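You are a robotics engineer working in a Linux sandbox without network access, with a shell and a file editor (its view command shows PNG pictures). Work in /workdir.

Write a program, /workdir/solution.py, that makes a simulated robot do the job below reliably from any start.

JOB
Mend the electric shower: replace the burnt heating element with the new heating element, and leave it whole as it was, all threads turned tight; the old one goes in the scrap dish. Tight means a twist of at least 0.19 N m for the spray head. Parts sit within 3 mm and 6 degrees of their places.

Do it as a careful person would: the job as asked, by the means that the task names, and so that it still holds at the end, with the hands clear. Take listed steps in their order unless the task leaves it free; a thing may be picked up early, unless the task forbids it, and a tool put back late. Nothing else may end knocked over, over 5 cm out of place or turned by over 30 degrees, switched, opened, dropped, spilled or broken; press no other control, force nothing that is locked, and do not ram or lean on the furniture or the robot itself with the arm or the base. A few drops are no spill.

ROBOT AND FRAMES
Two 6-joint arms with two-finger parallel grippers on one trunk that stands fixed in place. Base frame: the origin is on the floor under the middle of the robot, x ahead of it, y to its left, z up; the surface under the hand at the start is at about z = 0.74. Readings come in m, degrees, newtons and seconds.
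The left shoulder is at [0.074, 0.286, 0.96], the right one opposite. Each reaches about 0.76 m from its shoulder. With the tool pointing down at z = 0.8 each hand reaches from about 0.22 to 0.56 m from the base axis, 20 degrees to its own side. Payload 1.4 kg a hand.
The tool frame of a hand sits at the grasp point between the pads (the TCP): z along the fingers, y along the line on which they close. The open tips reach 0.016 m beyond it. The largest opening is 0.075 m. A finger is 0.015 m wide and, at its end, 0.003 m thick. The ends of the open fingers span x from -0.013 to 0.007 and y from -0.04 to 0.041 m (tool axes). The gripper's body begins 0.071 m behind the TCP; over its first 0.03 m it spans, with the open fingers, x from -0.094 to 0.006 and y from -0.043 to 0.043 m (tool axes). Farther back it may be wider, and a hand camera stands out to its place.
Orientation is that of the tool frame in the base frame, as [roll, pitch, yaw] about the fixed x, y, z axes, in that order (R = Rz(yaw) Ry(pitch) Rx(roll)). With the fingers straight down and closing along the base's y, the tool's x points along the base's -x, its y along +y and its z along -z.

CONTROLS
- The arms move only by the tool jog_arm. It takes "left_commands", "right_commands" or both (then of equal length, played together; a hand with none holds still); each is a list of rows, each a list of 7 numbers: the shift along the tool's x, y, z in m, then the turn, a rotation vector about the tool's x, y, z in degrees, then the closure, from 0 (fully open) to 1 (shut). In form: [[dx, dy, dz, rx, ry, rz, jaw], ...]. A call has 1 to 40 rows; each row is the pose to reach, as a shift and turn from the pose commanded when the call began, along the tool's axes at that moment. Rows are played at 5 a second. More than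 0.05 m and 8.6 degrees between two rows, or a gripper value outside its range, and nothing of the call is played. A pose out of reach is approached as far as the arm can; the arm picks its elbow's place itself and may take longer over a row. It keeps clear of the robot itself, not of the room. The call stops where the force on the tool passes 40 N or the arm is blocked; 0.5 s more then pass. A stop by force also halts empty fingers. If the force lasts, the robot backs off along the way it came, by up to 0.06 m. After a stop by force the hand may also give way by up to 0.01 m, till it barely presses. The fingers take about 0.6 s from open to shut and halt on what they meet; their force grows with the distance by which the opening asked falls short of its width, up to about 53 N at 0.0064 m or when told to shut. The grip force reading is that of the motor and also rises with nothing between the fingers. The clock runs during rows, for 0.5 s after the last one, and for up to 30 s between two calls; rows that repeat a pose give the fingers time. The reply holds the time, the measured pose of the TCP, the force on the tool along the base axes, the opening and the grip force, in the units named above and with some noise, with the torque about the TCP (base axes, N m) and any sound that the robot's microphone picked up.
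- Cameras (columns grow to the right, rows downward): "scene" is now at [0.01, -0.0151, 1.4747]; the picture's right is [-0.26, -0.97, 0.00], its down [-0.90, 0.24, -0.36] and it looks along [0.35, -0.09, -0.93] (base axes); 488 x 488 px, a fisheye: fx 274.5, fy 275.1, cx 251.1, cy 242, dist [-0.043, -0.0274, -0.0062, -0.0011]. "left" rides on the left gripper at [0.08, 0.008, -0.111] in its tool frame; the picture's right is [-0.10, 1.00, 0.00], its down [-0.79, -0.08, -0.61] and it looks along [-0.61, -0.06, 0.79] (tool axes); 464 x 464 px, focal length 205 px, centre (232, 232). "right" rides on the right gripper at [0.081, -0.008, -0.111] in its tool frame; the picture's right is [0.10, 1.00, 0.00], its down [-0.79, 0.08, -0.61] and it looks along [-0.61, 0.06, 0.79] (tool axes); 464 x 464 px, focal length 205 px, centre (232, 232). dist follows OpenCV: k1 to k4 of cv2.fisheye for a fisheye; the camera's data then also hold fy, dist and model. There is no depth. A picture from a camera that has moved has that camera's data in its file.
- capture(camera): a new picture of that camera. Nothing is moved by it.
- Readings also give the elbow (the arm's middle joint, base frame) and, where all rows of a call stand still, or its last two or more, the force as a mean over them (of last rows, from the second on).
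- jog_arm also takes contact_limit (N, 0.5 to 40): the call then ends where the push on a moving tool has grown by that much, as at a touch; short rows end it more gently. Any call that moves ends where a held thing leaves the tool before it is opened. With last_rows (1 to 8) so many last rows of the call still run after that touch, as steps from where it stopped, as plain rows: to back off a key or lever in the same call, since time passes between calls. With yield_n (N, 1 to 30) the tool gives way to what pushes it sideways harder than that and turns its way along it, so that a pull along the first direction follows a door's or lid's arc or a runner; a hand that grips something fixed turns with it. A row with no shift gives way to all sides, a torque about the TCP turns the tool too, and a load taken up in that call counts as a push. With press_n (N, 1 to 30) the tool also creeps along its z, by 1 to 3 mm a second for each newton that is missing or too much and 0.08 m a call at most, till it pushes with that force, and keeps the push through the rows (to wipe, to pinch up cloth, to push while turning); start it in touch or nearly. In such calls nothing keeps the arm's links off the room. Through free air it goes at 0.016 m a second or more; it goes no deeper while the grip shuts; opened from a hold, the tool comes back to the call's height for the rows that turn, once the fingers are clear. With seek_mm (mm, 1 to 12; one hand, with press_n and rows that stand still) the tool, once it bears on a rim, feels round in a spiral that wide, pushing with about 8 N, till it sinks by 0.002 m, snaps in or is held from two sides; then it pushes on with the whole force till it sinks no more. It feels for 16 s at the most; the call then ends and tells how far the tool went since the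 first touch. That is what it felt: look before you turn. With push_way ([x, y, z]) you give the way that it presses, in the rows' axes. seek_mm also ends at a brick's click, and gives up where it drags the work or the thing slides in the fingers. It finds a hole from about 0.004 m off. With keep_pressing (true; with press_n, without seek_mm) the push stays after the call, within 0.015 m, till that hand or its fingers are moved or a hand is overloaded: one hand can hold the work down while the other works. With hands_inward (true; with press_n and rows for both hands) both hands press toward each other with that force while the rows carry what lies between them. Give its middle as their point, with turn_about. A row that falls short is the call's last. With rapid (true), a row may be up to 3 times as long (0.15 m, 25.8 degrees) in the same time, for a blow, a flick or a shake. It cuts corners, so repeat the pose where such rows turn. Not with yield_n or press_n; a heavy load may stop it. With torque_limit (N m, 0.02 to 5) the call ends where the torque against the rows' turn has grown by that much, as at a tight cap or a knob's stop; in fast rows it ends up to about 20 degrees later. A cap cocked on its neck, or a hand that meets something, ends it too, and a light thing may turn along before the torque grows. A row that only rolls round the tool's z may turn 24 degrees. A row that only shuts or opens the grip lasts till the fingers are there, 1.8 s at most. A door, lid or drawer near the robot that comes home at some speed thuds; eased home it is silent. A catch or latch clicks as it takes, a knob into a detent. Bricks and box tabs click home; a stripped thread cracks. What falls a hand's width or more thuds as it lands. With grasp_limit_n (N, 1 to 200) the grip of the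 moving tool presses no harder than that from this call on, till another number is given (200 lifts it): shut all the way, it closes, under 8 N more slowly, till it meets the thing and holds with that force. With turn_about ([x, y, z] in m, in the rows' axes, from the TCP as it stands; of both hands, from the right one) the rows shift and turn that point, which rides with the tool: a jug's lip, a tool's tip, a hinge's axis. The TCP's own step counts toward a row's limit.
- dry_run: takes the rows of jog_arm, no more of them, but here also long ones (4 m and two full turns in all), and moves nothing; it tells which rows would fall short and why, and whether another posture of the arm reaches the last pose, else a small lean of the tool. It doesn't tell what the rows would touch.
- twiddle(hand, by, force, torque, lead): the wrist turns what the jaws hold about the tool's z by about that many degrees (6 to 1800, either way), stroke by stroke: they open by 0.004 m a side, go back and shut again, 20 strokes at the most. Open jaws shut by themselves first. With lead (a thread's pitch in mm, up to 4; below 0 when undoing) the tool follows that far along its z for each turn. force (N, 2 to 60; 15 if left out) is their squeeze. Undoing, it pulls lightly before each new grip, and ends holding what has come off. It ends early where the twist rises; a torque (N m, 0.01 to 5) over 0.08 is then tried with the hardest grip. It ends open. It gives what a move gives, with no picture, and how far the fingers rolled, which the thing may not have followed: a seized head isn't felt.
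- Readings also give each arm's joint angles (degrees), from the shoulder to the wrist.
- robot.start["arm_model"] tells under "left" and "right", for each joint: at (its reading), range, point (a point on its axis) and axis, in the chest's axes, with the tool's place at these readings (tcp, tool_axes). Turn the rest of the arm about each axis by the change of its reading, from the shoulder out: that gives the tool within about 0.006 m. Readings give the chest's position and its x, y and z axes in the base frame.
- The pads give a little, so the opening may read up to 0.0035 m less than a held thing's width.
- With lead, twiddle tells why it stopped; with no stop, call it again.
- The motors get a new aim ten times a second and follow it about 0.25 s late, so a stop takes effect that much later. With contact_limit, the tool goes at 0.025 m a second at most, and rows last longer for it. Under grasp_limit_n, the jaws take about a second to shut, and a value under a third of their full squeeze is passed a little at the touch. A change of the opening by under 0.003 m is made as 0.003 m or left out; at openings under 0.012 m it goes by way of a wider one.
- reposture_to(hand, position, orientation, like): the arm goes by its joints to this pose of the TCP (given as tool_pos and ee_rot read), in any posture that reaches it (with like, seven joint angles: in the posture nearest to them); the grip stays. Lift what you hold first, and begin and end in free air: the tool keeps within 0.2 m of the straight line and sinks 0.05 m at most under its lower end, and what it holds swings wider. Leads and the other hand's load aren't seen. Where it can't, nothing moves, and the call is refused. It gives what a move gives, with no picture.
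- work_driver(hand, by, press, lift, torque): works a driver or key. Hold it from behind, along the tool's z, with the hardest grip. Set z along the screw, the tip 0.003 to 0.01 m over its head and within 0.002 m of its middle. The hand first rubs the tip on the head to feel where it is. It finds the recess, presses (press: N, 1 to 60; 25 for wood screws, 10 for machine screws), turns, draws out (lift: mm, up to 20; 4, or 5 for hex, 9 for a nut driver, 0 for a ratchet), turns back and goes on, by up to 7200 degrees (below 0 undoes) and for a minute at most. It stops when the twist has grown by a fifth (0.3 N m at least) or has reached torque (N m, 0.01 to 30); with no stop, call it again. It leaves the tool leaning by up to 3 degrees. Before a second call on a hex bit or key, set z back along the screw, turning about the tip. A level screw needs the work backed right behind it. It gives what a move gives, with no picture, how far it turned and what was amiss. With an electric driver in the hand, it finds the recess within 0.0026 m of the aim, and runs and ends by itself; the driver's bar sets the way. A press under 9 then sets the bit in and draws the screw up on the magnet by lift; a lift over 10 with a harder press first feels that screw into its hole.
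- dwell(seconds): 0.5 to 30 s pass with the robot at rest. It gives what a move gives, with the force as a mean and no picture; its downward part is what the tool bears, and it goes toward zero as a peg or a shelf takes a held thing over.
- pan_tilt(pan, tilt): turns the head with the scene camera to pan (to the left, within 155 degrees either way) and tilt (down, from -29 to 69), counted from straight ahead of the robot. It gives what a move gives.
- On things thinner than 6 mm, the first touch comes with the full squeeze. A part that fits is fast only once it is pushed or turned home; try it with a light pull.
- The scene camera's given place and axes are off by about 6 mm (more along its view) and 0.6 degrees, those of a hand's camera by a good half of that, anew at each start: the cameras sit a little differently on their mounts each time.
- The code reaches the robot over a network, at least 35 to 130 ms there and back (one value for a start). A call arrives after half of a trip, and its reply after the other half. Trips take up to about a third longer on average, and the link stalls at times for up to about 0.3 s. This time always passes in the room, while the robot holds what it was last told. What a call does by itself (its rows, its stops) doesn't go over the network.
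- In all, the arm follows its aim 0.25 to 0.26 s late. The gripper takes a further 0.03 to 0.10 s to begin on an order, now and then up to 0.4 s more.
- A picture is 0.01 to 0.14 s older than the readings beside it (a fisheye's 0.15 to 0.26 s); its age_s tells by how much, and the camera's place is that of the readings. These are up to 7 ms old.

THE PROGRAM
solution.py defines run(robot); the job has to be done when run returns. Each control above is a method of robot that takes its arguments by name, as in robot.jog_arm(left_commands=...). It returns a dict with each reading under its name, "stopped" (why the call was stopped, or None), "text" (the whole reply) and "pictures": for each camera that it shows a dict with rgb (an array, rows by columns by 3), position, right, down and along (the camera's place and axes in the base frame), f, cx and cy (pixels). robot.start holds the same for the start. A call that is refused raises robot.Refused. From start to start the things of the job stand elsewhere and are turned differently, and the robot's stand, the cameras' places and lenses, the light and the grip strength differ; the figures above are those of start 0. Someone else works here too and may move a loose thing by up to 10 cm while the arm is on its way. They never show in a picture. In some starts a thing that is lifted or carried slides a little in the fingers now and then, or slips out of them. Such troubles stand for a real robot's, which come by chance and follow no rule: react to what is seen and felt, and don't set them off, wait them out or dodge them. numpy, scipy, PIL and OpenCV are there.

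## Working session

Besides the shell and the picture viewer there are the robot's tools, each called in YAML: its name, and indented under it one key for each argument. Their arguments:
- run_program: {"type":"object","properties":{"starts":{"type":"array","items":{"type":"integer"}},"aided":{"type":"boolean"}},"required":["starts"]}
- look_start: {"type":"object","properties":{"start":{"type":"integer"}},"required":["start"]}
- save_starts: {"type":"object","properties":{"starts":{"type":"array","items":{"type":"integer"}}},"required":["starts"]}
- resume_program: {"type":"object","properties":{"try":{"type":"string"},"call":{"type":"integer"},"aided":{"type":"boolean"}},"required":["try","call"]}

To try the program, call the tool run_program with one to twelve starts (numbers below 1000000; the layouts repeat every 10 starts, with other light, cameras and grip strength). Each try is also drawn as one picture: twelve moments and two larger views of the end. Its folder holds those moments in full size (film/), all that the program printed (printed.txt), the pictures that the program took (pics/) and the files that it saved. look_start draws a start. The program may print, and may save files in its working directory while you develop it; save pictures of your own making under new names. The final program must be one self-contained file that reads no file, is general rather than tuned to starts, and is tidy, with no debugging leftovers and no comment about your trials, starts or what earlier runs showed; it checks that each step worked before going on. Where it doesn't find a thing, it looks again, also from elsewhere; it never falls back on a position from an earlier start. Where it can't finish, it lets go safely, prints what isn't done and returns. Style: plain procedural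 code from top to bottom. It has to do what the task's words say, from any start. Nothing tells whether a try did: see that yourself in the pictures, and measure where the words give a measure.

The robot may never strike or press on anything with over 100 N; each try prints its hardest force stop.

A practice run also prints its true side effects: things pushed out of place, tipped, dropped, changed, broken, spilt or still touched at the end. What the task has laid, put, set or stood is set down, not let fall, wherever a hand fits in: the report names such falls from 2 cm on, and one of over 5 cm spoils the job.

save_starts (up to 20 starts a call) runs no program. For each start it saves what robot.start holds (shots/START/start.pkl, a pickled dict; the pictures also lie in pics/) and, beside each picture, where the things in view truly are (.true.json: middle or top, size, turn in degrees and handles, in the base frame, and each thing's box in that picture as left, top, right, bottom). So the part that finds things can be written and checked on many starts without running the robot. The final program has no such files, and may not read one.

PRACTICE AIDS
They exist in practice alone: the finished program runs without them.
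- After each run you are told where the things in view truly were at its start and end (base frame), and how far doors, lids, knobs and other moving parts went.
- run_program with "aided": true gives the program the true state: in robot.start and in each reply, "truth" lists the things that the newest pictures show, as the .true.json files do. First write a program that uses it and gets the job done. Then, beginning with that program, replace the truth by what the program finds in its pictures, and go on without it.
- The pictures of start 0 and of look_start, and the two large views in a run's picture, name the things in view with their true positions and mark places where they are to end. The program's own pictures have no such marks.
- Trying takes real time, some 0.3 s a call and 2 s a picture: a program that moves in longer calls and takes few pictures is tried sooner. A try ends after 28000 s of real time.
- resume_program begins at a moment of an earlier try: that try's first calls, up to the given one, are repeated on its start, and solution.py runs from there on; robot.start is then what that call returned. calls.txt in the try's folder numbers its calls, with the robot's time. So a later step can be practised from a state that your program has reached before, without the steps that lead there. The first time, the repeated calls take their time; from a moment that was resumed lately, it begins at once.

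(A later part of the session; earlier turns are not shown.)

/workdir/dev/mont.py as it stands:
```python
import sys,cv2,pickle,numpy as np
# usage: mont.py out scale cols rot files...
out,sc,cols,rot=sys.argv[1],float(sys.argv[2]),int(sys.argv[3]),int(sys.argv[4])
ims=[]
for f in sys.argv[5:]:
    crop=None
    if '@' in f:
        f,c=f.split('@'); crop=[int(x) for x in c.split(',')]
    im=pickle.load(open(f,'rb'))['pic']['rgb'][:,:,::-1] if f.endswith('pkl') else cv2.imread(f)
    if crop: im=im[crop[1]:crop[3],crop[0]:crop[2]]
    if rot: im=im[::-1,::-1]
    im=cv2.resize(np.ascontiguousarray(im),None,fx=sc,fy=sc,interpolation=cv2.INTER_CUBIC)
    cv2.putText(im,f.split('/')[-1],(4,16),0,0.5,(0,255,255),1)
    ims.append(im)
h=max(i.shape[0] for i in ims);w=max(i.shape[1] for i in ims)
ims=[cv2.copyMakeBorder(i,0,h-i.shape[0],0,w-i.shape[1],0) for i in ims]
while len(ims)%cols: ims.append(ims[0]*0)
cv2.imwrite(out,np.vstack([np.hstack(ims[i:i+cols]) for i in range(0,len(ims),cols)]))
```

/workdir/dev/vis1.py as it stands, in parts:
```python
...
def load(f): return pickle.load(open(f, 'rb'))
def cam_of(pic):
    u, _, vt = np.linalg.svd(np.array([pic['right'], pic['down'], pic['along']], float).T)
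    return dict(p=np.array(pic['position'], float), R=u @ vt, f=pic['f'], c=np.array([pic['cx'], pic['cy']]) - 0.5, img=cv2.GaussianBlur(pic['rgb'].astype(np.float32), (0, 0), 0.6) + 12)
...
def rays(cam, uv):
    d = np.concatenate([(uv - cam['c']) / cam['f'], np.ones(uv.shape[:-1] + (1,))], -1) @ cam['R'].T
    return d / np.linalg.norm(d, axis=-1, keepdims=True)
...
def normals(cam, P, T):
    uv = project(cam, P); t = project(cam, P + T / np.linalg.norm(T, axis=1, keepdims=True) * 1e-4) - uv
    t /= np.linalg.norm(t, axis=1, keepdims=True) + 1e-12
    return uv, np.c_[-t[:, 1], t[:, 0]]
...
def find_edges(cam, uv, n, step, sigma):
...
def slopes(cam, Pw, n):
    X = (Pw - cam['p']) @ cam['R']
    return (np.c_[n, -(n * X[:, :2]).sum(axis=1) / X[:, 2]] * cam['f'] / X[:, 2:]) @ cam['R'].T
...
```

run_program:
  starts: [0,1,6,13]
  aided: true

```text
start 0: the program crashed; ended at 35 s after 39 calls; force stops 0; side effects: none; picture: runs/015_start0/film.png
truly, at the start (base frame, m): electric shower middle [0.537, -0.132, 0.77], turned -80.0 degrees; new heating element middle [0.512, -0.335, 0.771], turned -67.0 degrees; spray head middle [0.54, -0.15, 0.822], turned -80.0 degrees; scrap dish top [0.483, 0.173, 0.744], turned -76.0 degrees; card holder middle [0.512, -0.335, 0.747], turned -67.0 degrees; scrap dish middle [0.483, 0.173, 0.752], turned -76.0 degrees
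truly, at the end (base frame, m): electric shower middle [0.537, -0.132, 0.77], turned -80.0 degrees; new heating element middle [0.512, -0.335, 0.771], turned -67.0 degrees; spray head middle [0.54, -0.15, 0.822], turned -80.0 degrees; scrap dish top [0.483, 0.173, 0.744], turned -76.0 degrees; card holder middle [0.512, -0.335, 0.747], turned -67.0 degrees; scrap dish middle [0.483, 0.173, 0.752], turned -76.0 degrees; leaflet middle [0.805, -0.071, 0.873], turned -96.0 degrees
truly, parts that move: kitchen light switch slides from 0 (shut) to 4 (open) mm: -0 at the start, -0 to -0 on the way, -0 at the end
top=None
c4             t=19.4 r p=[ 0.436  -0.1839  0.9804] rot=[-179.8, 10.1, -162.7] F=[-0.7, -0.9, -1.3] T=[0.02, -0.01, -0.03] w=0.075 g=0.1 j=[17.3, 28.2, 0.0, 68.4, 73.4, 90.2, 0.0] stop=None
c5             t=21.6 r p=[ 0.4238 -0.187   0.9179] rot=[179.8, 9.6, -122.9] F=[-4.1, -0.4, -0.8] T=[0.0, -0.03, 0.03] w=0.075 g=0.2 j=[18.7, 25.7, 0.0, 86.1, 60.8, 83.9, -38.1] stop=None
c6             t=23.3 r p=[ 0.4182 -0.1891  0.9184] rot=[-179.6, 10.0, -92.8] F=[-0.6, -0.2, 0.7] T=[0.04, -0.01, -0.03] w=0.075 g=0.0 j=[19.3, 23.3, 0.0, 89.3, 63.2, 80.9, -67.5] stop=None
c7             t=25.6 r p=[ 0.4634 -0.1738  0.9284] rot=[179.8, 39.5, -132.7] F=[2.4, 0.8, -0.1] T=[-0.04, 0.0, 0.01] w=0.075 g=0.0 j=[11.7, 13.0, 0.0, 107.1, 26.2, 68.1, -29.0] stop=None
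c8             t=27.4 r p=[ 0.4261 -0.1856  0.9197] rot=[-179.5, 64.8, -152.1] F=[2.5, -0.1, 0.3] T=[-0.01, 0.02, 0.03] w=0.075 g=0.0 j=[12.2, -5.9, 0.0, 149.0, -27.1, 76.4, -6.8] stop=None
c9             t=29.3 r p=[ 0.4152 -0.1885  0.9197] rot=[-179.3, 65.0, -112.2] F=[-3.2, 2.2, -0.6] T=[-0.03, -0.03, -0.05] w=0.075 g=0.0 j=[-1.9, 5.5, 0.0, 130.4, 6.6, 32.2, -48.1] stop=None
c10            t=31.8 r p=[ 0.4255 -0.1869  0.8795] rot=[180.0, 45.4, -172.2] F=[-1.0, -0.1, -0.4] T=[0.01, -0.02, 0.03] w=0.075 g=0.0 j=[20.0, 3.7, 0.0, 134.7, -3.1, 98.7, 8.6] stop=None
c11            t=33.3 r p=[ 0.3886 -0.1972  0.8506] rot=[180.0, 20.3, -163.0] F=[-0.3, -0.8, 0.6] T=[-0.01, 0.01, 0.02] w=0.075 g=0.0 j=[17.4, 13.8, 0.0, 119.7, 26.2, 90.2, 0.4] stop=None
Traceback (most recent call last):
  File "solution.py", line 141, in run
    jmove(h, [q0 + s * one], 1); q = jmove(h, [q0 + s * one * u for u in (0.6, 0.3, 0.1, 0)], 1); print('from', s, (q - q0)[IDX].round(2), (pose(h)[0] - p) * 1000); snap(h, f'h{k}')
    ~~~~~^^^^^^^^^^^^^^^^^^^^^^
  File "solution.py", line 115, in jmove
    S['r'] = S['robot'].jog_arm(**{h + '_commands': rows + [rows[-1]] * hold}); S['cmd'][h] = (p, R)
             ~~~~~~~~~~~~~~~~~~^^^^^^^^^^^^^^^^^^^^^^^^^^^^^^^^^^^^^^^^^^^^^^^
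Refused: row 1 steps farther than a row can; nothing moved

start 1: the program crashed; ended at 34 s after 39 calls; force stops 0; side effects: none; picture: runs/015_start1/film.png
truly, at the start (base frame, m): electric shower middle [0.499, -0.131, 0.77], turned -97.0 degrees; new heating element middle [0.526, -0.285, 0.752], turned -91.0 degrees; spray head middle [0.497, -0.148, 0.822], turned -97.0 degrees; scrap dish top [0.508, 0.172, 0.744], turned -88.0 degrees; card holder middle [0.457, -0.311, 0.747], turned -88.0 degrees; scrap dish middle [0.508, 0.172, 0.752], turned -88.0 degrees
truly, at the end (base frame, m): electric shower middle [0.499, -0.131, 0.77], turned -97.0 degrees; new heating element middle [0.526, -0.285, 0.752], turned -91.0 degrees; spray head middle [0.497, -0.148, 0.822], turned -97.0 degrees; scrap dish top [0.508, 0.172, 0.744], turned -88.0 degrees; card holder middle [0.457, -0.311, 0.747], turned -88.0 degrees; scrap dish middle [0.508, 0.172, 0.752], turned -88.0 degrees; leaflet middle [0.805, -0.145, 0.873], turned -96.0 degrees
=None
c4             t=18.8 r p=[ 0.3938 -0.1869  0.9782] rot=[-179.8, 9.7, -161.3] F=[-2.3, -1.3, -1.3] T=[0.0, -0.07, -0.02] w=0.0749 g=0.1 j=[18.8, 18.4, 0.0, 82.7, 69.3, 90.2, 0.1] stop=None
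c5             t=20.7 r p=[ 0.383  -0.1884  0.9188] rot=[180.0, 9.4, -121.0] F=[1.1, 0.5, 0.6] T=[-0.03, 0.02, -0.04] w=0.0749 g=0.0 j=[20.8, 17.1, 0.0, 97.9, 57.7, 84.3, -37.8] stop=None
c6             t=22.3 r p=[ 0.3768 -0.1913  0.918 ] rot=[-179.8, 10.0, -91.0] F=[2.3, 0.9, 0.2] T=[-0.02, -0.01, -0.07] w=0.0749 g=0.1 j=[21.3, 14.9, 0.0, 100.8, 60.4, 80.9, -67.4] stop=None
c7             t=24.6 r p=[ 0.4209 -0.1742  0.9288] rot=[-180.0, 39.3, -130.6] F=[0.5, 1.0, -0.1] T=[-0.04, 0.02, -0.02] w=0.0749 g=0.0 j=[12.8, 4.7, 0.0, 116.6, 25.4, 67.8, -29.8] stop=None
c8             t=26.3 r p=[ 0.3827 -0.1879  0.9192] rot=[179.2, 64.5, -151.5] F=[2.3, -1.0, 0.7] T=[0.0, 0.06, 0.05] w=0.0749 g=0.1 j=[12.8, -16.7, 0.0, 156.8, -23.7, 75.1, -6.9] stop=None
c9             t=28.1 r p=[ 0.3737 -0.19    0.9192] rot=[179.6, 64.9, -111.3] F=[-0.7, 0.6, -0.4] T=[-0.04, 0.02, -0.03] w=0.0749 g=0.0 j=[-2.8, -1.7, 0.0, 137.2, 11.1, 30.6, -52.4] stop=None
c10            t=30.7 r p=[ 0.3837 -0.188   0.8804] rot=[179.6, 45.2, -171.0] F=[-2.5, -1.4, -0.9] T=[0.05, 0.0, 0.0] w=0.0749 g=0.1 j=[22.2, -5.2, 0.0, 143.0, -2.3, 99.0, 9.4] stop=None
c11            t=32.2 r p=[ 0.3456 -0.2006  0.851 ] rot=[179.9, 20.1, -161.0] F=[-2.3, 0.0, 0.5] T=[-0.03, -0.03, -0.03] w=0.0749 g=0.1 j=[19.1, 5.5, 0.0, 129.5, 24.8, 90.0, 0.2] stop=None
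Traceback (most recent call last):
  File "solution.py", line 141, in run
    jmove(h, [q0 + s * one], 1); q = jmove(h, [q0 + s * one * u for u in (0.6, 0.3, 0.1, 0)], 1); print('from', s, (q - q0)[IDX].round(2), (pose(h)[0] - p) * 1000); snap(h, f'h{k}')
    ~~~~~^^^^^^^^^^^^^^^^^^^^^^
  File "solution.py", line 115, in jmove
    S['r'] = S['robot'].jog_arm(**{h + '_commands': rows + [rows[-1]] * hold}); S['cmd'][h] = (p, R)
             ~~~~~~~~~~~~~~~~~~^^^^^^^^^^^^^^^^^^^^^^^^^^^^^^^^^^^^^^^^^^^^^^^
Refused: row 1 steps farther than a row can; nothing moved

start 6: the program crashed; ended at 34 s after 39 calls; force stops 0; side effects: none; picture: runs/015_start6/film.png
truly, at the start (base frame, m): electric shower middle [0.502, 0.048, 0.77], turned -88.0 degrees; new heating element middle [0.549, -0.175, 0.752], turned 57.0 degrees; spray head middle [0.502, 0.03, 0.822], turned -88.0 degrees; scrap dish top [0.475, 0.285, 0.744], turned -84.0 degrees; card holder middle [0.443, -0.194, 0.747], turned -93.0 degrees; scrap dish middle [0.475, 0.285, 0.752], turned -84.0 degrees
truly, at the end (base frame, m): electric shower middle [0.502, 0.048, 0.77], turned -88.0 degrees; new heating element middle [0.549, -0.175, 0.752], turned 57.0 degrees; spray head middle [0.502, 0.03, 0.822], turned -88.0 degrees; scrap dish top [0.475, 0.285, 0.744], turned -84.0 degrees; card holder middle [0.443, -0.194, 0.747], turned -93.0 degrees; scrap dish middle [0.475, 0.285, 0.752], turned -84.0 degrees; leaflet middle [0.817, -0.025, 0.873], turned -94.0 degrees
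2] stop=None
c4             t=19.5 r p=[ 0.3991 -0.0495  0.9779] rot=[-179.6, 9.7, -143.3] F=[3.5, 1.8, 2.0] T=[-0.04, 0.03, -0.04] w=0.0746 g=0.0 j=[36.6, 36.5, 0.0, 55.9, 77.9, 90.4, -0.1] stop=None
c5             t=21.4 r p=[ 0.4061 -0.0441  0.9211] rot=[-179.6, 9.8, -103.4] F=[-2.6, -1.8, -2.0] T=[-0.02, 0.0, -0.03] w=0.0746 g=0.0 j=[37.8, 37.0, 0.0, 67.9, 67.2, 84.2, -38.3] stop=None
c6             t=23.0 r p=[ 0.401  -0.05    0.9184] rot=[179.9, 9.8, -73.8] F=[3.6, 2.4, 1.2] T=[-0.04, 0.02, -0.01] w=0.0746 g=0.0 j=[38.1, 35.1, 0.0, 71.5, 69.8, 80.9, -67.8] stop=None
c7             t=25.3 r p=[ 0.4364 -0.0163  0.9269] rot=[179.7, 39.7, -112.9] F=[-0.1, 0.8, 1.7] T=[-0.05, 0.0, 0.0] w=0.0746 g=0.1 j=[31.8, 23.2, 0.0, 93.9, 28.9, 68.1, -28.6] stop=None
c8             t=26.9 r p=[ 0.4064 -0.0411  0.918 ] rot=[179.6, 64.6, -133.3] F=[2.8, 1.9, 0.1] T=[-0.03, 0.05, 0.06] w=0.0746 g=0.0 j=[32.3, 5.2, 0.0, 138.3, -27.4, 76.7, -6.3] stop=None
c9             t=28.8 r p=[ 0.3965 -0.0477  0.919 ] rot=[-179.7, 64.8, -93.1] F=[-0.2, 0.3, -1.2] T=[-0.03, -0.02, -0.03] w=0.0746 g=0.0 j=[20.2, 14.4, 0.0, 120.4, 4.7, 34.0, -44.3] stop=None
c10            t=31.2 r p=[ 0.4059 -0.042   0.8806] rot=[179.9, 45.5, -153.3] F=[2.1, 0.7, -0.6] T=[0.01, 0.0, 0.07] w=0.0746 g=0.1 j=[39.2, 13.3, 0.0, 123.1, -1.2, 98.8, 8.8] stop=None
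c11            t=32.6 r p=[ 0.3722 -0.0664  0.85  ] rot=[-180.0, 20.1, -143.5] F=[-0.7, -0.3, 0.3] T=[-0.02, -0.01, 0.0] w=0.0746 g=0.0 j=[36.8, 22.9, 0.0, 107.3, 29.6, 90.1, 0.3] stop=None
Traceback (most recent call last):
  File "solution.py", line 141, in run
    jmove(h, [q0 + s * one], 1); q = jmove(h, [q0 + s * one * u for u in (0.6, 0.3, 0.1, 0)], 1); print('from', s, (q - q0)[IDX].round(2), (pose(h)[0] - p) * 1000); snap(h, f'h{k}')
    ~~~~~^^^^^^^^^^^^^^^^^^^^^^
  File "solution.py", line 115, in jmove
    S['r'] = S['robot'].jog_arm(**{h + '_commands': rows + [rows[-1]] * hold}); S['cmd'][h] = (p, R)
             ~~~~~~~~~~~~~~~~~~^^^^^^^^^^^^^^^^^^^^^^^^^^^^^^^^^^^^^^^^^^^^^^^
Refused: row 1 steps farther than a row can; nothing moved

start 13: the program crashed; ended at 37 s after 39 calls; force stops 0; side effects: none; picture: runs/015_start13/film.png
truly, at the start (base frame, m): electric shower middle [0.504, -0.083, 0.77], turned -94.0 degrees; new heating element middle [0.464, -0.263, 0.771], turned -89.0 degrees; spray head middle [0.503, -0.101, 0.822], turned -94.0 degrees; scrap dish top [0.486, 0.239, 0.744], turned -64.0 degrees; card holder middle [0.464, -0.263, 0.747], turned -89.0 degrees; scrap dish middle [0.486, 0.239, 0.752], turned -64.0 degrees
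truly, at the end (base frame, m): electric shower middle [0.504, -0.083, 0.77], turned -94.0 degrees; new heating element middle [0.464, -0.263, 0.771], turned -89.0 degrees; spray head middle [0.503, -0.101, 0.822], turned -94.0 degrees; scrap dish top [0.486, 0.239, 0.744], turned -64.0 degrees; card holder middle [0.464, -0.263, 0.747], turned -89.0 degrees; scrap dish middle [0.486, 0.239, 0.752], turned -64.0 degrees; leaflet middle [0.833, -0.1, 0.873], turned -91.0 degrees
5.6] stop=None
c4             t=20.8 r p=[ 0.4036 -0.1471  0.9785] rot=[-179.6, 9.9, -156.0] F=[0.3, -0.8, -0.7] T=[-0.01, 0.0, -0.02] w=0.0746 g=0.0 j=[24.2, 23.8, 0.0, 75.1, 71.1, 90.4, 0.2] stop=None
c5             t=22.8 r p=[ 0.3932 -0.1514  0.9189] rot=[179.8, 9.7, -115.9] F=[0.0, -0.2, 0.6] T=[0.0, 0.0, 0.0] w=0.0746 g=0.0 j=[25.5, 21.9, 0.0, 91.3, 59.2, 83.8, -38.2] stop=None
c6             t=24.6 r p=[ 0.3861 -0.1534  0.9186] rot=[-180.0, 9.8, -85.9] F=[0.6, 0.5, 0.7] T=[0.02, 0.0, -0.03] w=0.0746 g=0.0 j=[26.4, 19.8, 0.0, 94.1, 62.3, 80.9, -67.4] stop=None
c7             t=27.0 r p=[ 0.4287 -0.1322  0.9289] rot=[179.9, 39.8, -125.5] F=[3.3, -0.4, 1.8] T=[-0.05, 0.08, 0.09] w=0.0746 g=0.1 j=[18.4, 9.1, 0.0, 111.8, 25.2, 67.7, -29.3] stop=None
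c8             t=28.8 r p=[ 0.3942 -0.1507  0.9199] rot=[-179.6, 64.9, -145.3] F=[2.1, 0.0, 0.7] T=[-0.01, 0.05, 0.02] w=0.0746 g=0.0 j=[18.5, -10.2, 0.0, 152.5, -26.4, 75.7, -7.0] stop=None
c9             t=30.8 r p=[ 0.3831 -0.1529  0.9193] rot=[-179.6, 65.1, -105.3] F=[-1.6, 1.3, -0.9] T=[0.02, -0.03, -0.02] w=0.0746 g=0.1 j=[3.9, 2.4, 0.0, 133.7, 7.9, 31.3, -49.7] stop=None
c10            t=33.4 r p=[ 0.393  -0.151   0.8804] rot=[179.8, 45.3, -165.6] F=[-2.1, -3.1, -0.8] T=[0.01, -0.05, 0.06] w=0.0746 g=0.0 j=[27.0, -0.2, 0.0, 138.4, -2.8, 98.7, 9.0] stop=None
c11            t=35.0 r p=[ 0.3562 -0.1667  0.8503] rot=[-179.9, 20.2, -156.1] F=[-2.1, -1.5, -0.7] T=[0.0, -0.05, 0.0] w=0.0746 g=0.0 j=[24.3, 10.2, 0.0, 124.3, 25.4, 90.2, 0.3] stop=None
Traceback (most recent call last):
  File "solution.py", line 141, in run
    jmove(h, [q0 + s * one], 1); q = jmove(h, [q0 + s * one * u for u in (0.6, 0.3, 0.1, 0)], 1); print('from', s, (q - q0)[IDX].round(2), (pose(h)[0] - p) * 1000); snap(h, f'h{k}')
    ~~~~~^^^^^^^^^^^^^^^^^^^^^^
  File "solution.py", line 115, in jmove
    S['r'] = S['robot'].jog_arm(**{h + '_commands': rows + [rows[-1]] * hold}); S['cmd'][h] = (p, R)
             ~~~~~~~~~~~~~~~~~~^^^^^^^^^^^^^^^^^^^^^^^^^^^^^^^^^^^^^^^^^^^^^^^
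Refused: row 1 steps farther than a row can; nothing moved
```

```bash
cd /workdir; ls runs | tail -4; for d in $(ls -d runs/* | tail -4); do echo $d; grep -E "^(from|step|dither|dwell)" $d/printed.txt; done
```

```text
015_start0
015_start1
015_start13
015_start6
runs/015_start0
runs/015_start1
runs/015_start13
runs/015_start6
```

```bash
cd /workdir/dev; cat > m4.py <<'E'
from vis1 import *
import glob
def toolcam(pic, rd, h):
    cam = cam_of(pic); R = Rot.from_euler('xyz', rd[h + '_ee_rot'], degrees=True).as_matrix(); t = np.array(rd[h + '_tool_pos'])
    cam['p'] = R.T @ (cam['p'] - t); cam['R'] = R.T @ cam['R']; return cam
if __name__ == '__main__':
    for h in ('left', 'right'):
        ps, Rs = [], []
        for s in range(20):
            d = pickle.load(open(f'../shots/{s}/start.pkl', 'rb')); c = toolcam(d['pictures'][h], d, h); ps.append(c['p']); Rs.append(c['R'])
        print(h, np.mean(ps, 0), np.std(ps, 0), Rot.from_matrix(Rs).mean().as_euler('xyz', degrees=True))
    ps, Rs = [], []
    for f in glob.glob('../runs/015*/c*.pkl'):
        d = load(f); c = toolcam(d['pic'], d['read'], 'right'); ps.append(c['p']); Rs.append(c['R'])
    print(np.mean(ps, 0), np.std(ps, 0), Rot.from_matrix(Rs).mean().as_euler('xyz', degrees=True), np.degrees((Rot.from_matrix(Rs) * Rot.from_matrix(Rs).mean().inv()).as_rotvec().std(0)))
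    canvas = np.full((900, 1800, 3), 255, np.uint8)
    for n, st in enumerate((0, 1, 6, 13)):
        for k in range(3):
            d = load(f'../runs/015_start{st}/fr{k}.pkl'); cam = toolcam(d['pic'], d['read'], 'right'); w = d['read']['right_width']
            g = cam['img'].mean(2); m = (g < 90).astype(np.uint8)
            cs = max(cv2.findContours(m, cv2.RETR_LIST, cv2.CHAIN_APPROX_NONE)[0], key=len)[:, 0].astype(float)
            cs = cs[cs[:, 1] < 300]; r = rays(cam, cs); col = [(255, 0, 0), (0, 160, 0), (0, 0, 255)][k]
            for sg in (1, -1):
                P = cam['p'] + r * ((sg * w / 2 - cam['p'][1]) / r[:, 1])[:, None]
                for x, y, z in P[(np.abs(P) < 0.1).all(1)] * 1000: cv2.circle(canvas, (int(n * 450 + 330 + x * 4), int(340 + z * 4)), 1, col, -1)
            P = cam['p'] + r * ((0.006 - cam['p'][0]) / r[:, 0])[:, None]
            for x, y, z in P * 1000: cv2.circle(canvas, (int(n * 450 + 100 + (abs(y) - w * 500) * 4), int(800 + z * 4)), 1, col, -1)
        for a in range(-80, 30, 10):
            cv2.line(canvas, (n * 450 + 330 + a * 4, 20), (n * 450 + 330 + a * 4, 420), (0, 0, 0) if a == 0 else (200, 200, 200), 1); cv2.line(canvas, (n * 450, 340 + a * 4), (n * 450 + 450, 340 + a * 4), (0, 0, 0) if a == 0 else (200, 200, 200), 1)
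            cv2.line(canvas, (n * 450 + 100 - a * 4, 480), (n * 450 + 100 - a * 4, 880), (0, 0, 0) if a == 0 else (200, 200, 200), 1); cv2.line(canvas, (n * 450, 800 + a * 4), (n * 450 + 450, 800 + a * 4), (0, 0, 0) if a == 0 else (200, 200, 200), 1)
    cv2.imwrite('../tmp/m.png', canvas)
E
python3 m4.py; cd ..; python3 dev/mont.py tmp/m2.png 1 4 1 runs/015_start1/fr{0,1,2,3}.pkl runs/015_start{0,1,6,13}/scene0.pkl
```

```text
left [ 0.0795  0.0068 -0.112 ] [0.0001 0.0002 0.0001] [-37.7661  -0.0096  95.5922]
right [ 0.0808 -0.0092 -0.1116] [0.0002 0.0001 0.0002] [-37.7555  -0.0117  84.4073]
[ 0.0809 -0.0092 -0.1116] [0.0003 0.0003 0.0003] [-37.7518  -0.0162  84.4321] [0.0742 0.0651 0.0822]
```

View /workdir/tmp/m.png

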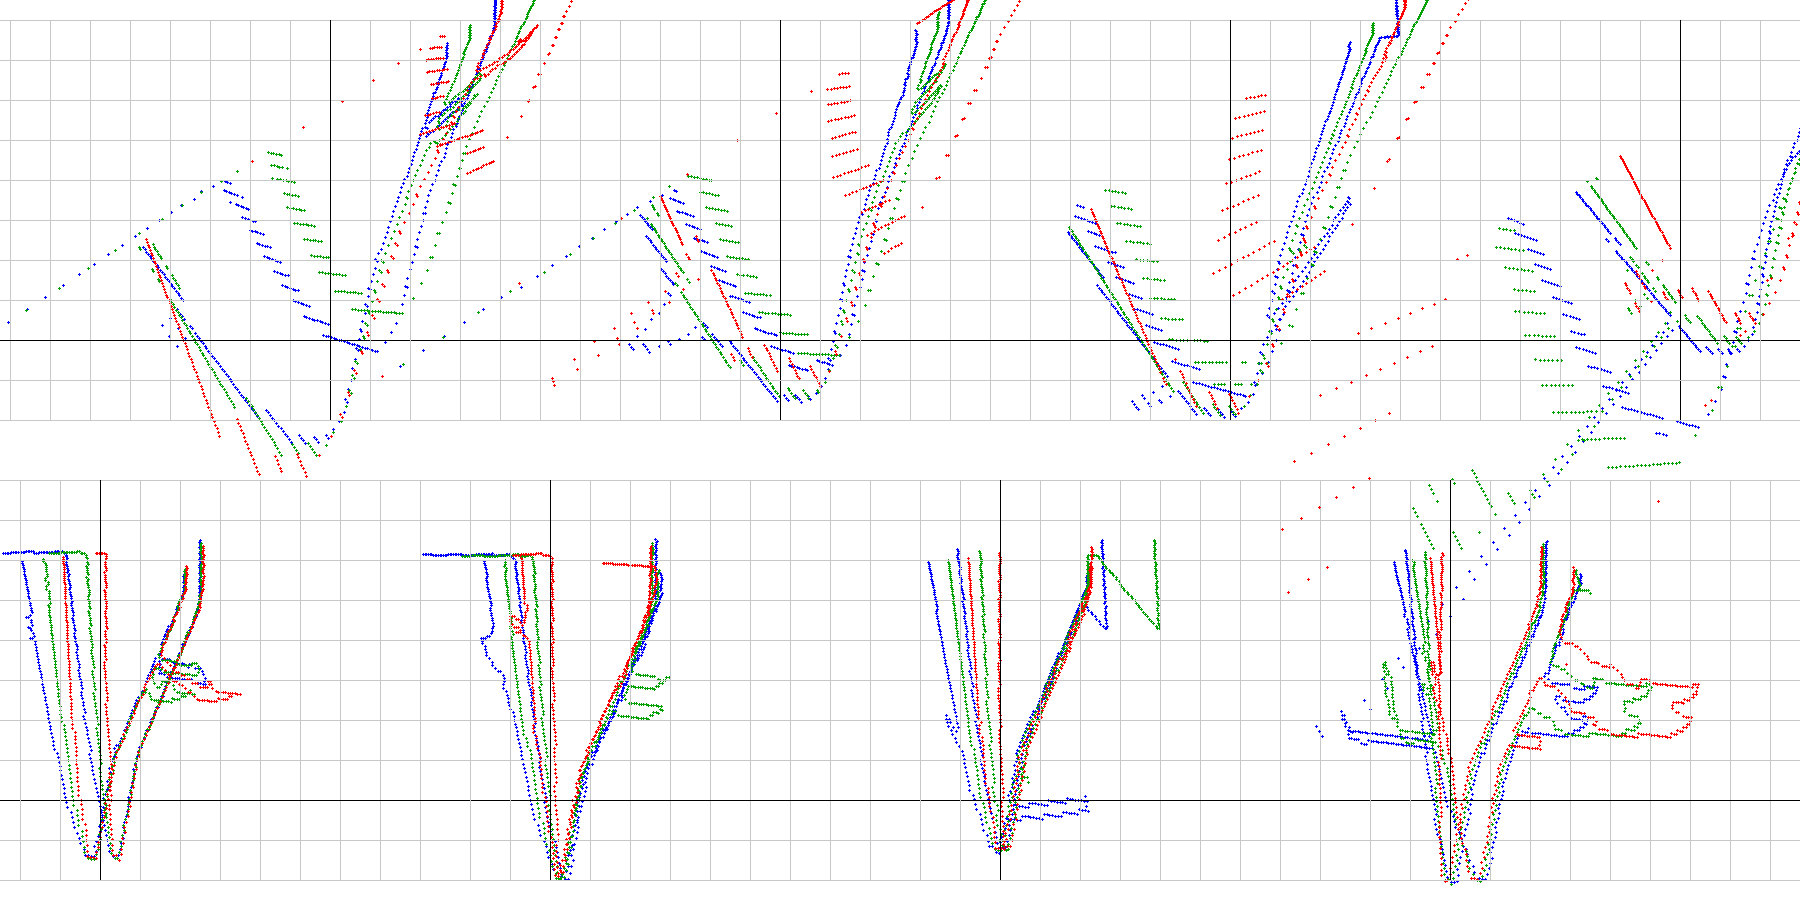

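View /workdir/tmp/m2.png

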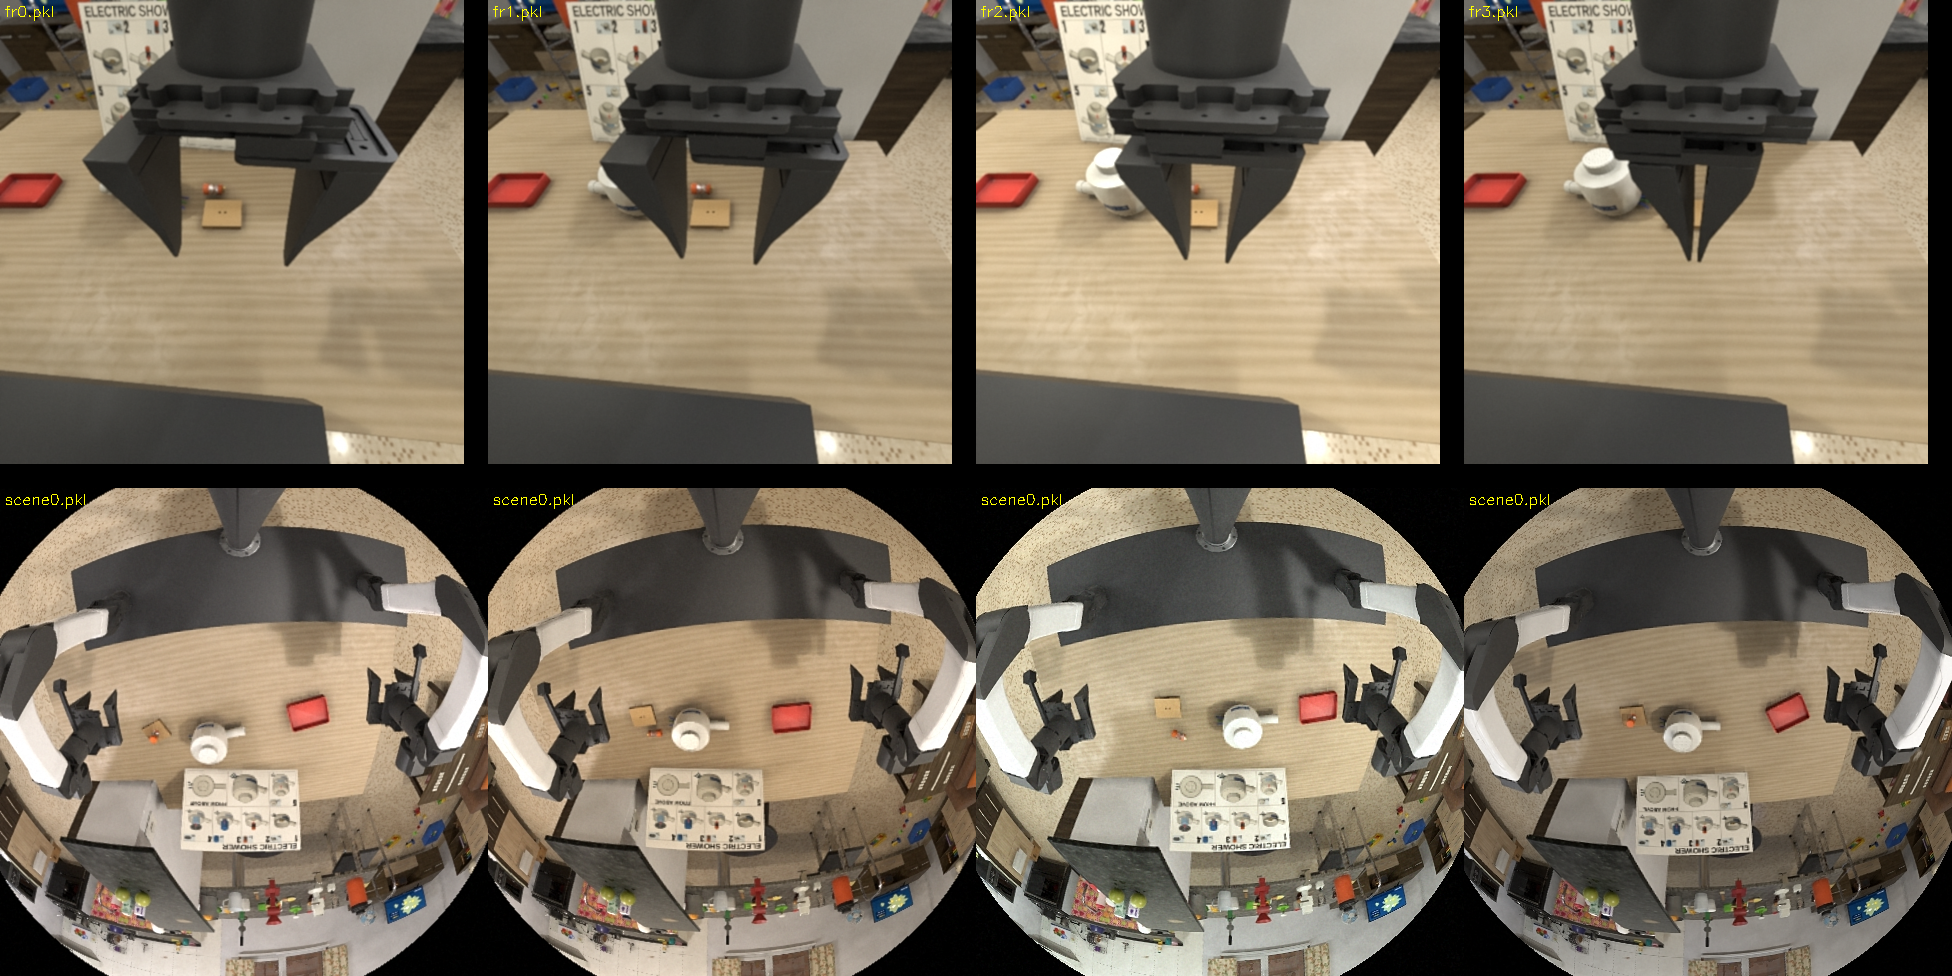

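```bash
cd /workdir/dev; cat > m5.py <<'E'
from vis1 import *
from m4 import toolcam
import glob
def finger_pts(v, w):
    x0, xs, t0, t1, t2, t3, xi0, xi1, zt, ti = v
    outer = np.array([[x0 + xs * z / 50, t, z] for t, z in ((t0, 13), (t1, -9), (t2, -28), (t3, -46))])
    inner = np.array([[xi1, ti, -25], [xi0, ti, 10]])
    tip = np.array([[x0 - 2, 0.8, zt], [x0 - 2, 1.6, zt]])
    P, T = [], []
    for sg in (1, -1):
        for line, n in ((outer, 14), (inner, 25), (tip, 4)):
            L = np.c_[line[:, 0], sg * (line[:, 1] + w * 500), line[:, 2]] / 1000
            for a, b in zip(L, L[1:]):
                P.append(a + (b - a) * ((np.arange(n) + 0.5) / n)[:, None]); T.append(np.tile((b - a) * sg, (n, 1)))
    return np.vstack(P), np.vstack(T)
groups = []
for s in range(20):
    d = pickle.load(open(f'../shots/{s}/start.pkl', 'rb'))
    for h in ('left', 'right'):
        g = [(toolcam(d['pictures'][h], d, h), 0.075)]
        if h == 'right':
            for f in glob.glob(f'../runs/015_start{s}/fr*.pkl'):
                e = load(f); g.append((toolcam(e['pic'], e['read'], h), e['read']['right_width']))
        for c, w in g:
            c['p'] = np.array([0.0795, 0.0068, -0.112]) if h == 'left' else np.array([0.0808, -0.0092, -0.1116])
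            c['R'] = Rot.from_euler('xyz', [-37.76, 0, 95.59 if h == 'left' else 84.41], degrees=True).as_matrix()
        groups.append((s, h, g))
v0 = np.array([6, 0, 2.8, 7, 15, 22.5, -11, -35, 16, 0.0]); v = v0.copy(); nv = len(v); sv = np.array([2, 2, 2, 2, 2, 2, 5, 5, 1, 0.01])
X = np.zeros((len(groups), 6))
for s in (8, 6, 4, 3, 2, 2, 1.5, 1, 1, 1, 0.8):
    N = nv + 6 * len(groups); H = np.zeros((N, N)); g_ = np.zeros(N)
    H[:nv, :nv] += np.diag(1 / sv ** 2); g_[:nv] += (v0 - v) / sv ** 2; Q = []
    for j, (_, h, g) in enumerate(groups):
        pr = np.r_[[1 / 0.002 ** 2] * 3, [1 / np.radians(0.2) ** 2] * 3] * 5; sl = slice(nv + 6 * j, nv + 6 * j + 6)
        H[sl, sl] += np.diag(pr); g_[sl] -= pr * X[j]
        for c0, w in g:
            cam = dict(c0, p=c0['p'] + X[j, :3], R=Rot.from_rotvec(X[j, 3:]).as_matrix() @ c0['R'])
            P, T = finger_pts(v, w); uv, n = normals(cam, P, T)
            off, wt = find_edges(cam, uv, n, np.tile([1.0, 0, 0], (len(P), 1)), s); G = slopes(cam, P, n)
            J = np.zeros((len(P), N)); J[:, sl] = -np.c_[G, np.cross(P - cam['p'], G)]
            for k in range(nv):
                vv = v.copy(); vv[k] += 0.01; J[:, k] = ((finger_pts(vv, w)[0] - P) * G).sum(1) / 0.01
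            ww = wt / (1 + (off / (0.6 * s)) ** 2) / s ** 2
            H += J.T * ww @ J; g_ += J.T @ (ww * off)
        Q.append((wt.mean(), np.sqrt((wt * off ** 2).sum() / wt.sum())))
    x = np.linalg.solve(H, g_); v += x[:nv]; X += x[nv:].reshape(-1, 6)
print(v.round(2)); print('mean', X[::2].mean(0) * 1000, X[1::2].mean(0) * 1000, 'sd', X.std(0) * 1000)
for (s, h, g), x, q in zip(groups, X, Q): print(s, h[0], (x[:3] * 1000).round(1), np.round(q, 2), end=' | ' if h == 'left' else '\n')
pickle.dump({(s, h): x for (s, h, g), x in zip(groups, X)}, open('../tmp/mounts.pkl', 'wb'))
E
python3 m5.py
```

```text
[  7.41  -2.62  -2.27   4.69  14.38  20.43 -22.34 -44.81  17.22  -0.  ]
mean [-0.0448  0.0316  0.0175 -0.0322 -0.0094  0.0058] [ 0.0645  0.3871 -0.1069 -0.1189 -0.008  -0.1638] sd [0.5676 0.6907 0.2744 0.209  0.2117 0.2792]
0 l [-0.3 -0.2 -0.1] [0.04 0.67] | 0 r [ 0.5  2.5 -0.1] [0.24 0.52]
1 l [0.6 0.9 0.2] [0.1  0.68] | 1 r [-0.1 -0.6  0.2] [0.06 0.77]
2 l [0.8 0.1 0.4] [0.06 0.64] | 2 r [-0.7 -0.5 -0.2] [0.14 0.65]
3 l [-0.1 -0.6 -0.1] [0.05 0.82] | 3 r [ 0.4  0.8 -0.1] [0.14 0.64]
4 l [-0.2  0.  -0.5] [0.19 0.6 ] | 4 r [-0.5  1.7  0.1] [0.27 0.51]
5 l [ 0.8 -0.8  0.2] [0.09 0.66] | 5 r [ 0.4 -0.   0.2] [0.28 0.59]
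6 l [-0.6 -0.4 -0.2] [0.09 0.71] | 6 r [ 1.3  0.3 -0.9] [0.16 0.61]
7 l [-0.2  0.7  0.3] [0.17 0.6 ] | 7 r [-0.2 -0.7 -0. ] [0.16 0.65]
8 l [-0.5  0.2 -0.3] [0.09 0.63] | 8 r [-0.8  0.1 -0.5] [0.19 0.56]
9 l [ 0.  -0.6  0.2] [0.26 0.54] | 9 r [-0.9 -0.  -0.3] [0.23 0.69]
10 l [ 0.8 -0.5  0.2] [0.14 0.72] | 10 r [0.1 0.6 0.1] [0.08 0.64]
11 l [0.3 0.6 0. ] [0.2  0.67] | 11 r [0.7 0.6 0.1] [0.15 0.51]
12 l [-0.3  0.6  0.1] [0.13 0.69] | 12 r [0.4 0.6 0.1] [0.05 0.77]
13 l [-0.4  0.6  0.1] [0.15 0.67] | 13 r [-0.8 -1.  -0.4] [0.1  0.69]
14 l [-0.4  0.2 -0.3] [0.05 0.67] | 14 r [ 0.3  0.4 -0.1] [0.21 0.59]
15 l [-0.9  0.2 -0.2] [0.1  0.64] | 15 r [0.8 0.6 0.1] [0.2  0.68]
16 l [-0.6  0.3 -0.1] [0.14 0.65] | 16 r [ 0.5  0.9 -0.1] [0.2  0.68]
17 l [0.8 0.4 0.7] [0.18 0.6 ] | 17 r [-0.5  0.4 -0.1] [0.13 0.66]
18 l [-0.1 -0.6 -0.1] [0.11 0.6 ] | 18 r [ 0.   1.1 -0.3] [0.12 0.64]
19 l [-0.5 -0.5  0.1] [0.18 0.64] | 19 r [0.4 0.1 0. ] [0.12 0.62]
```

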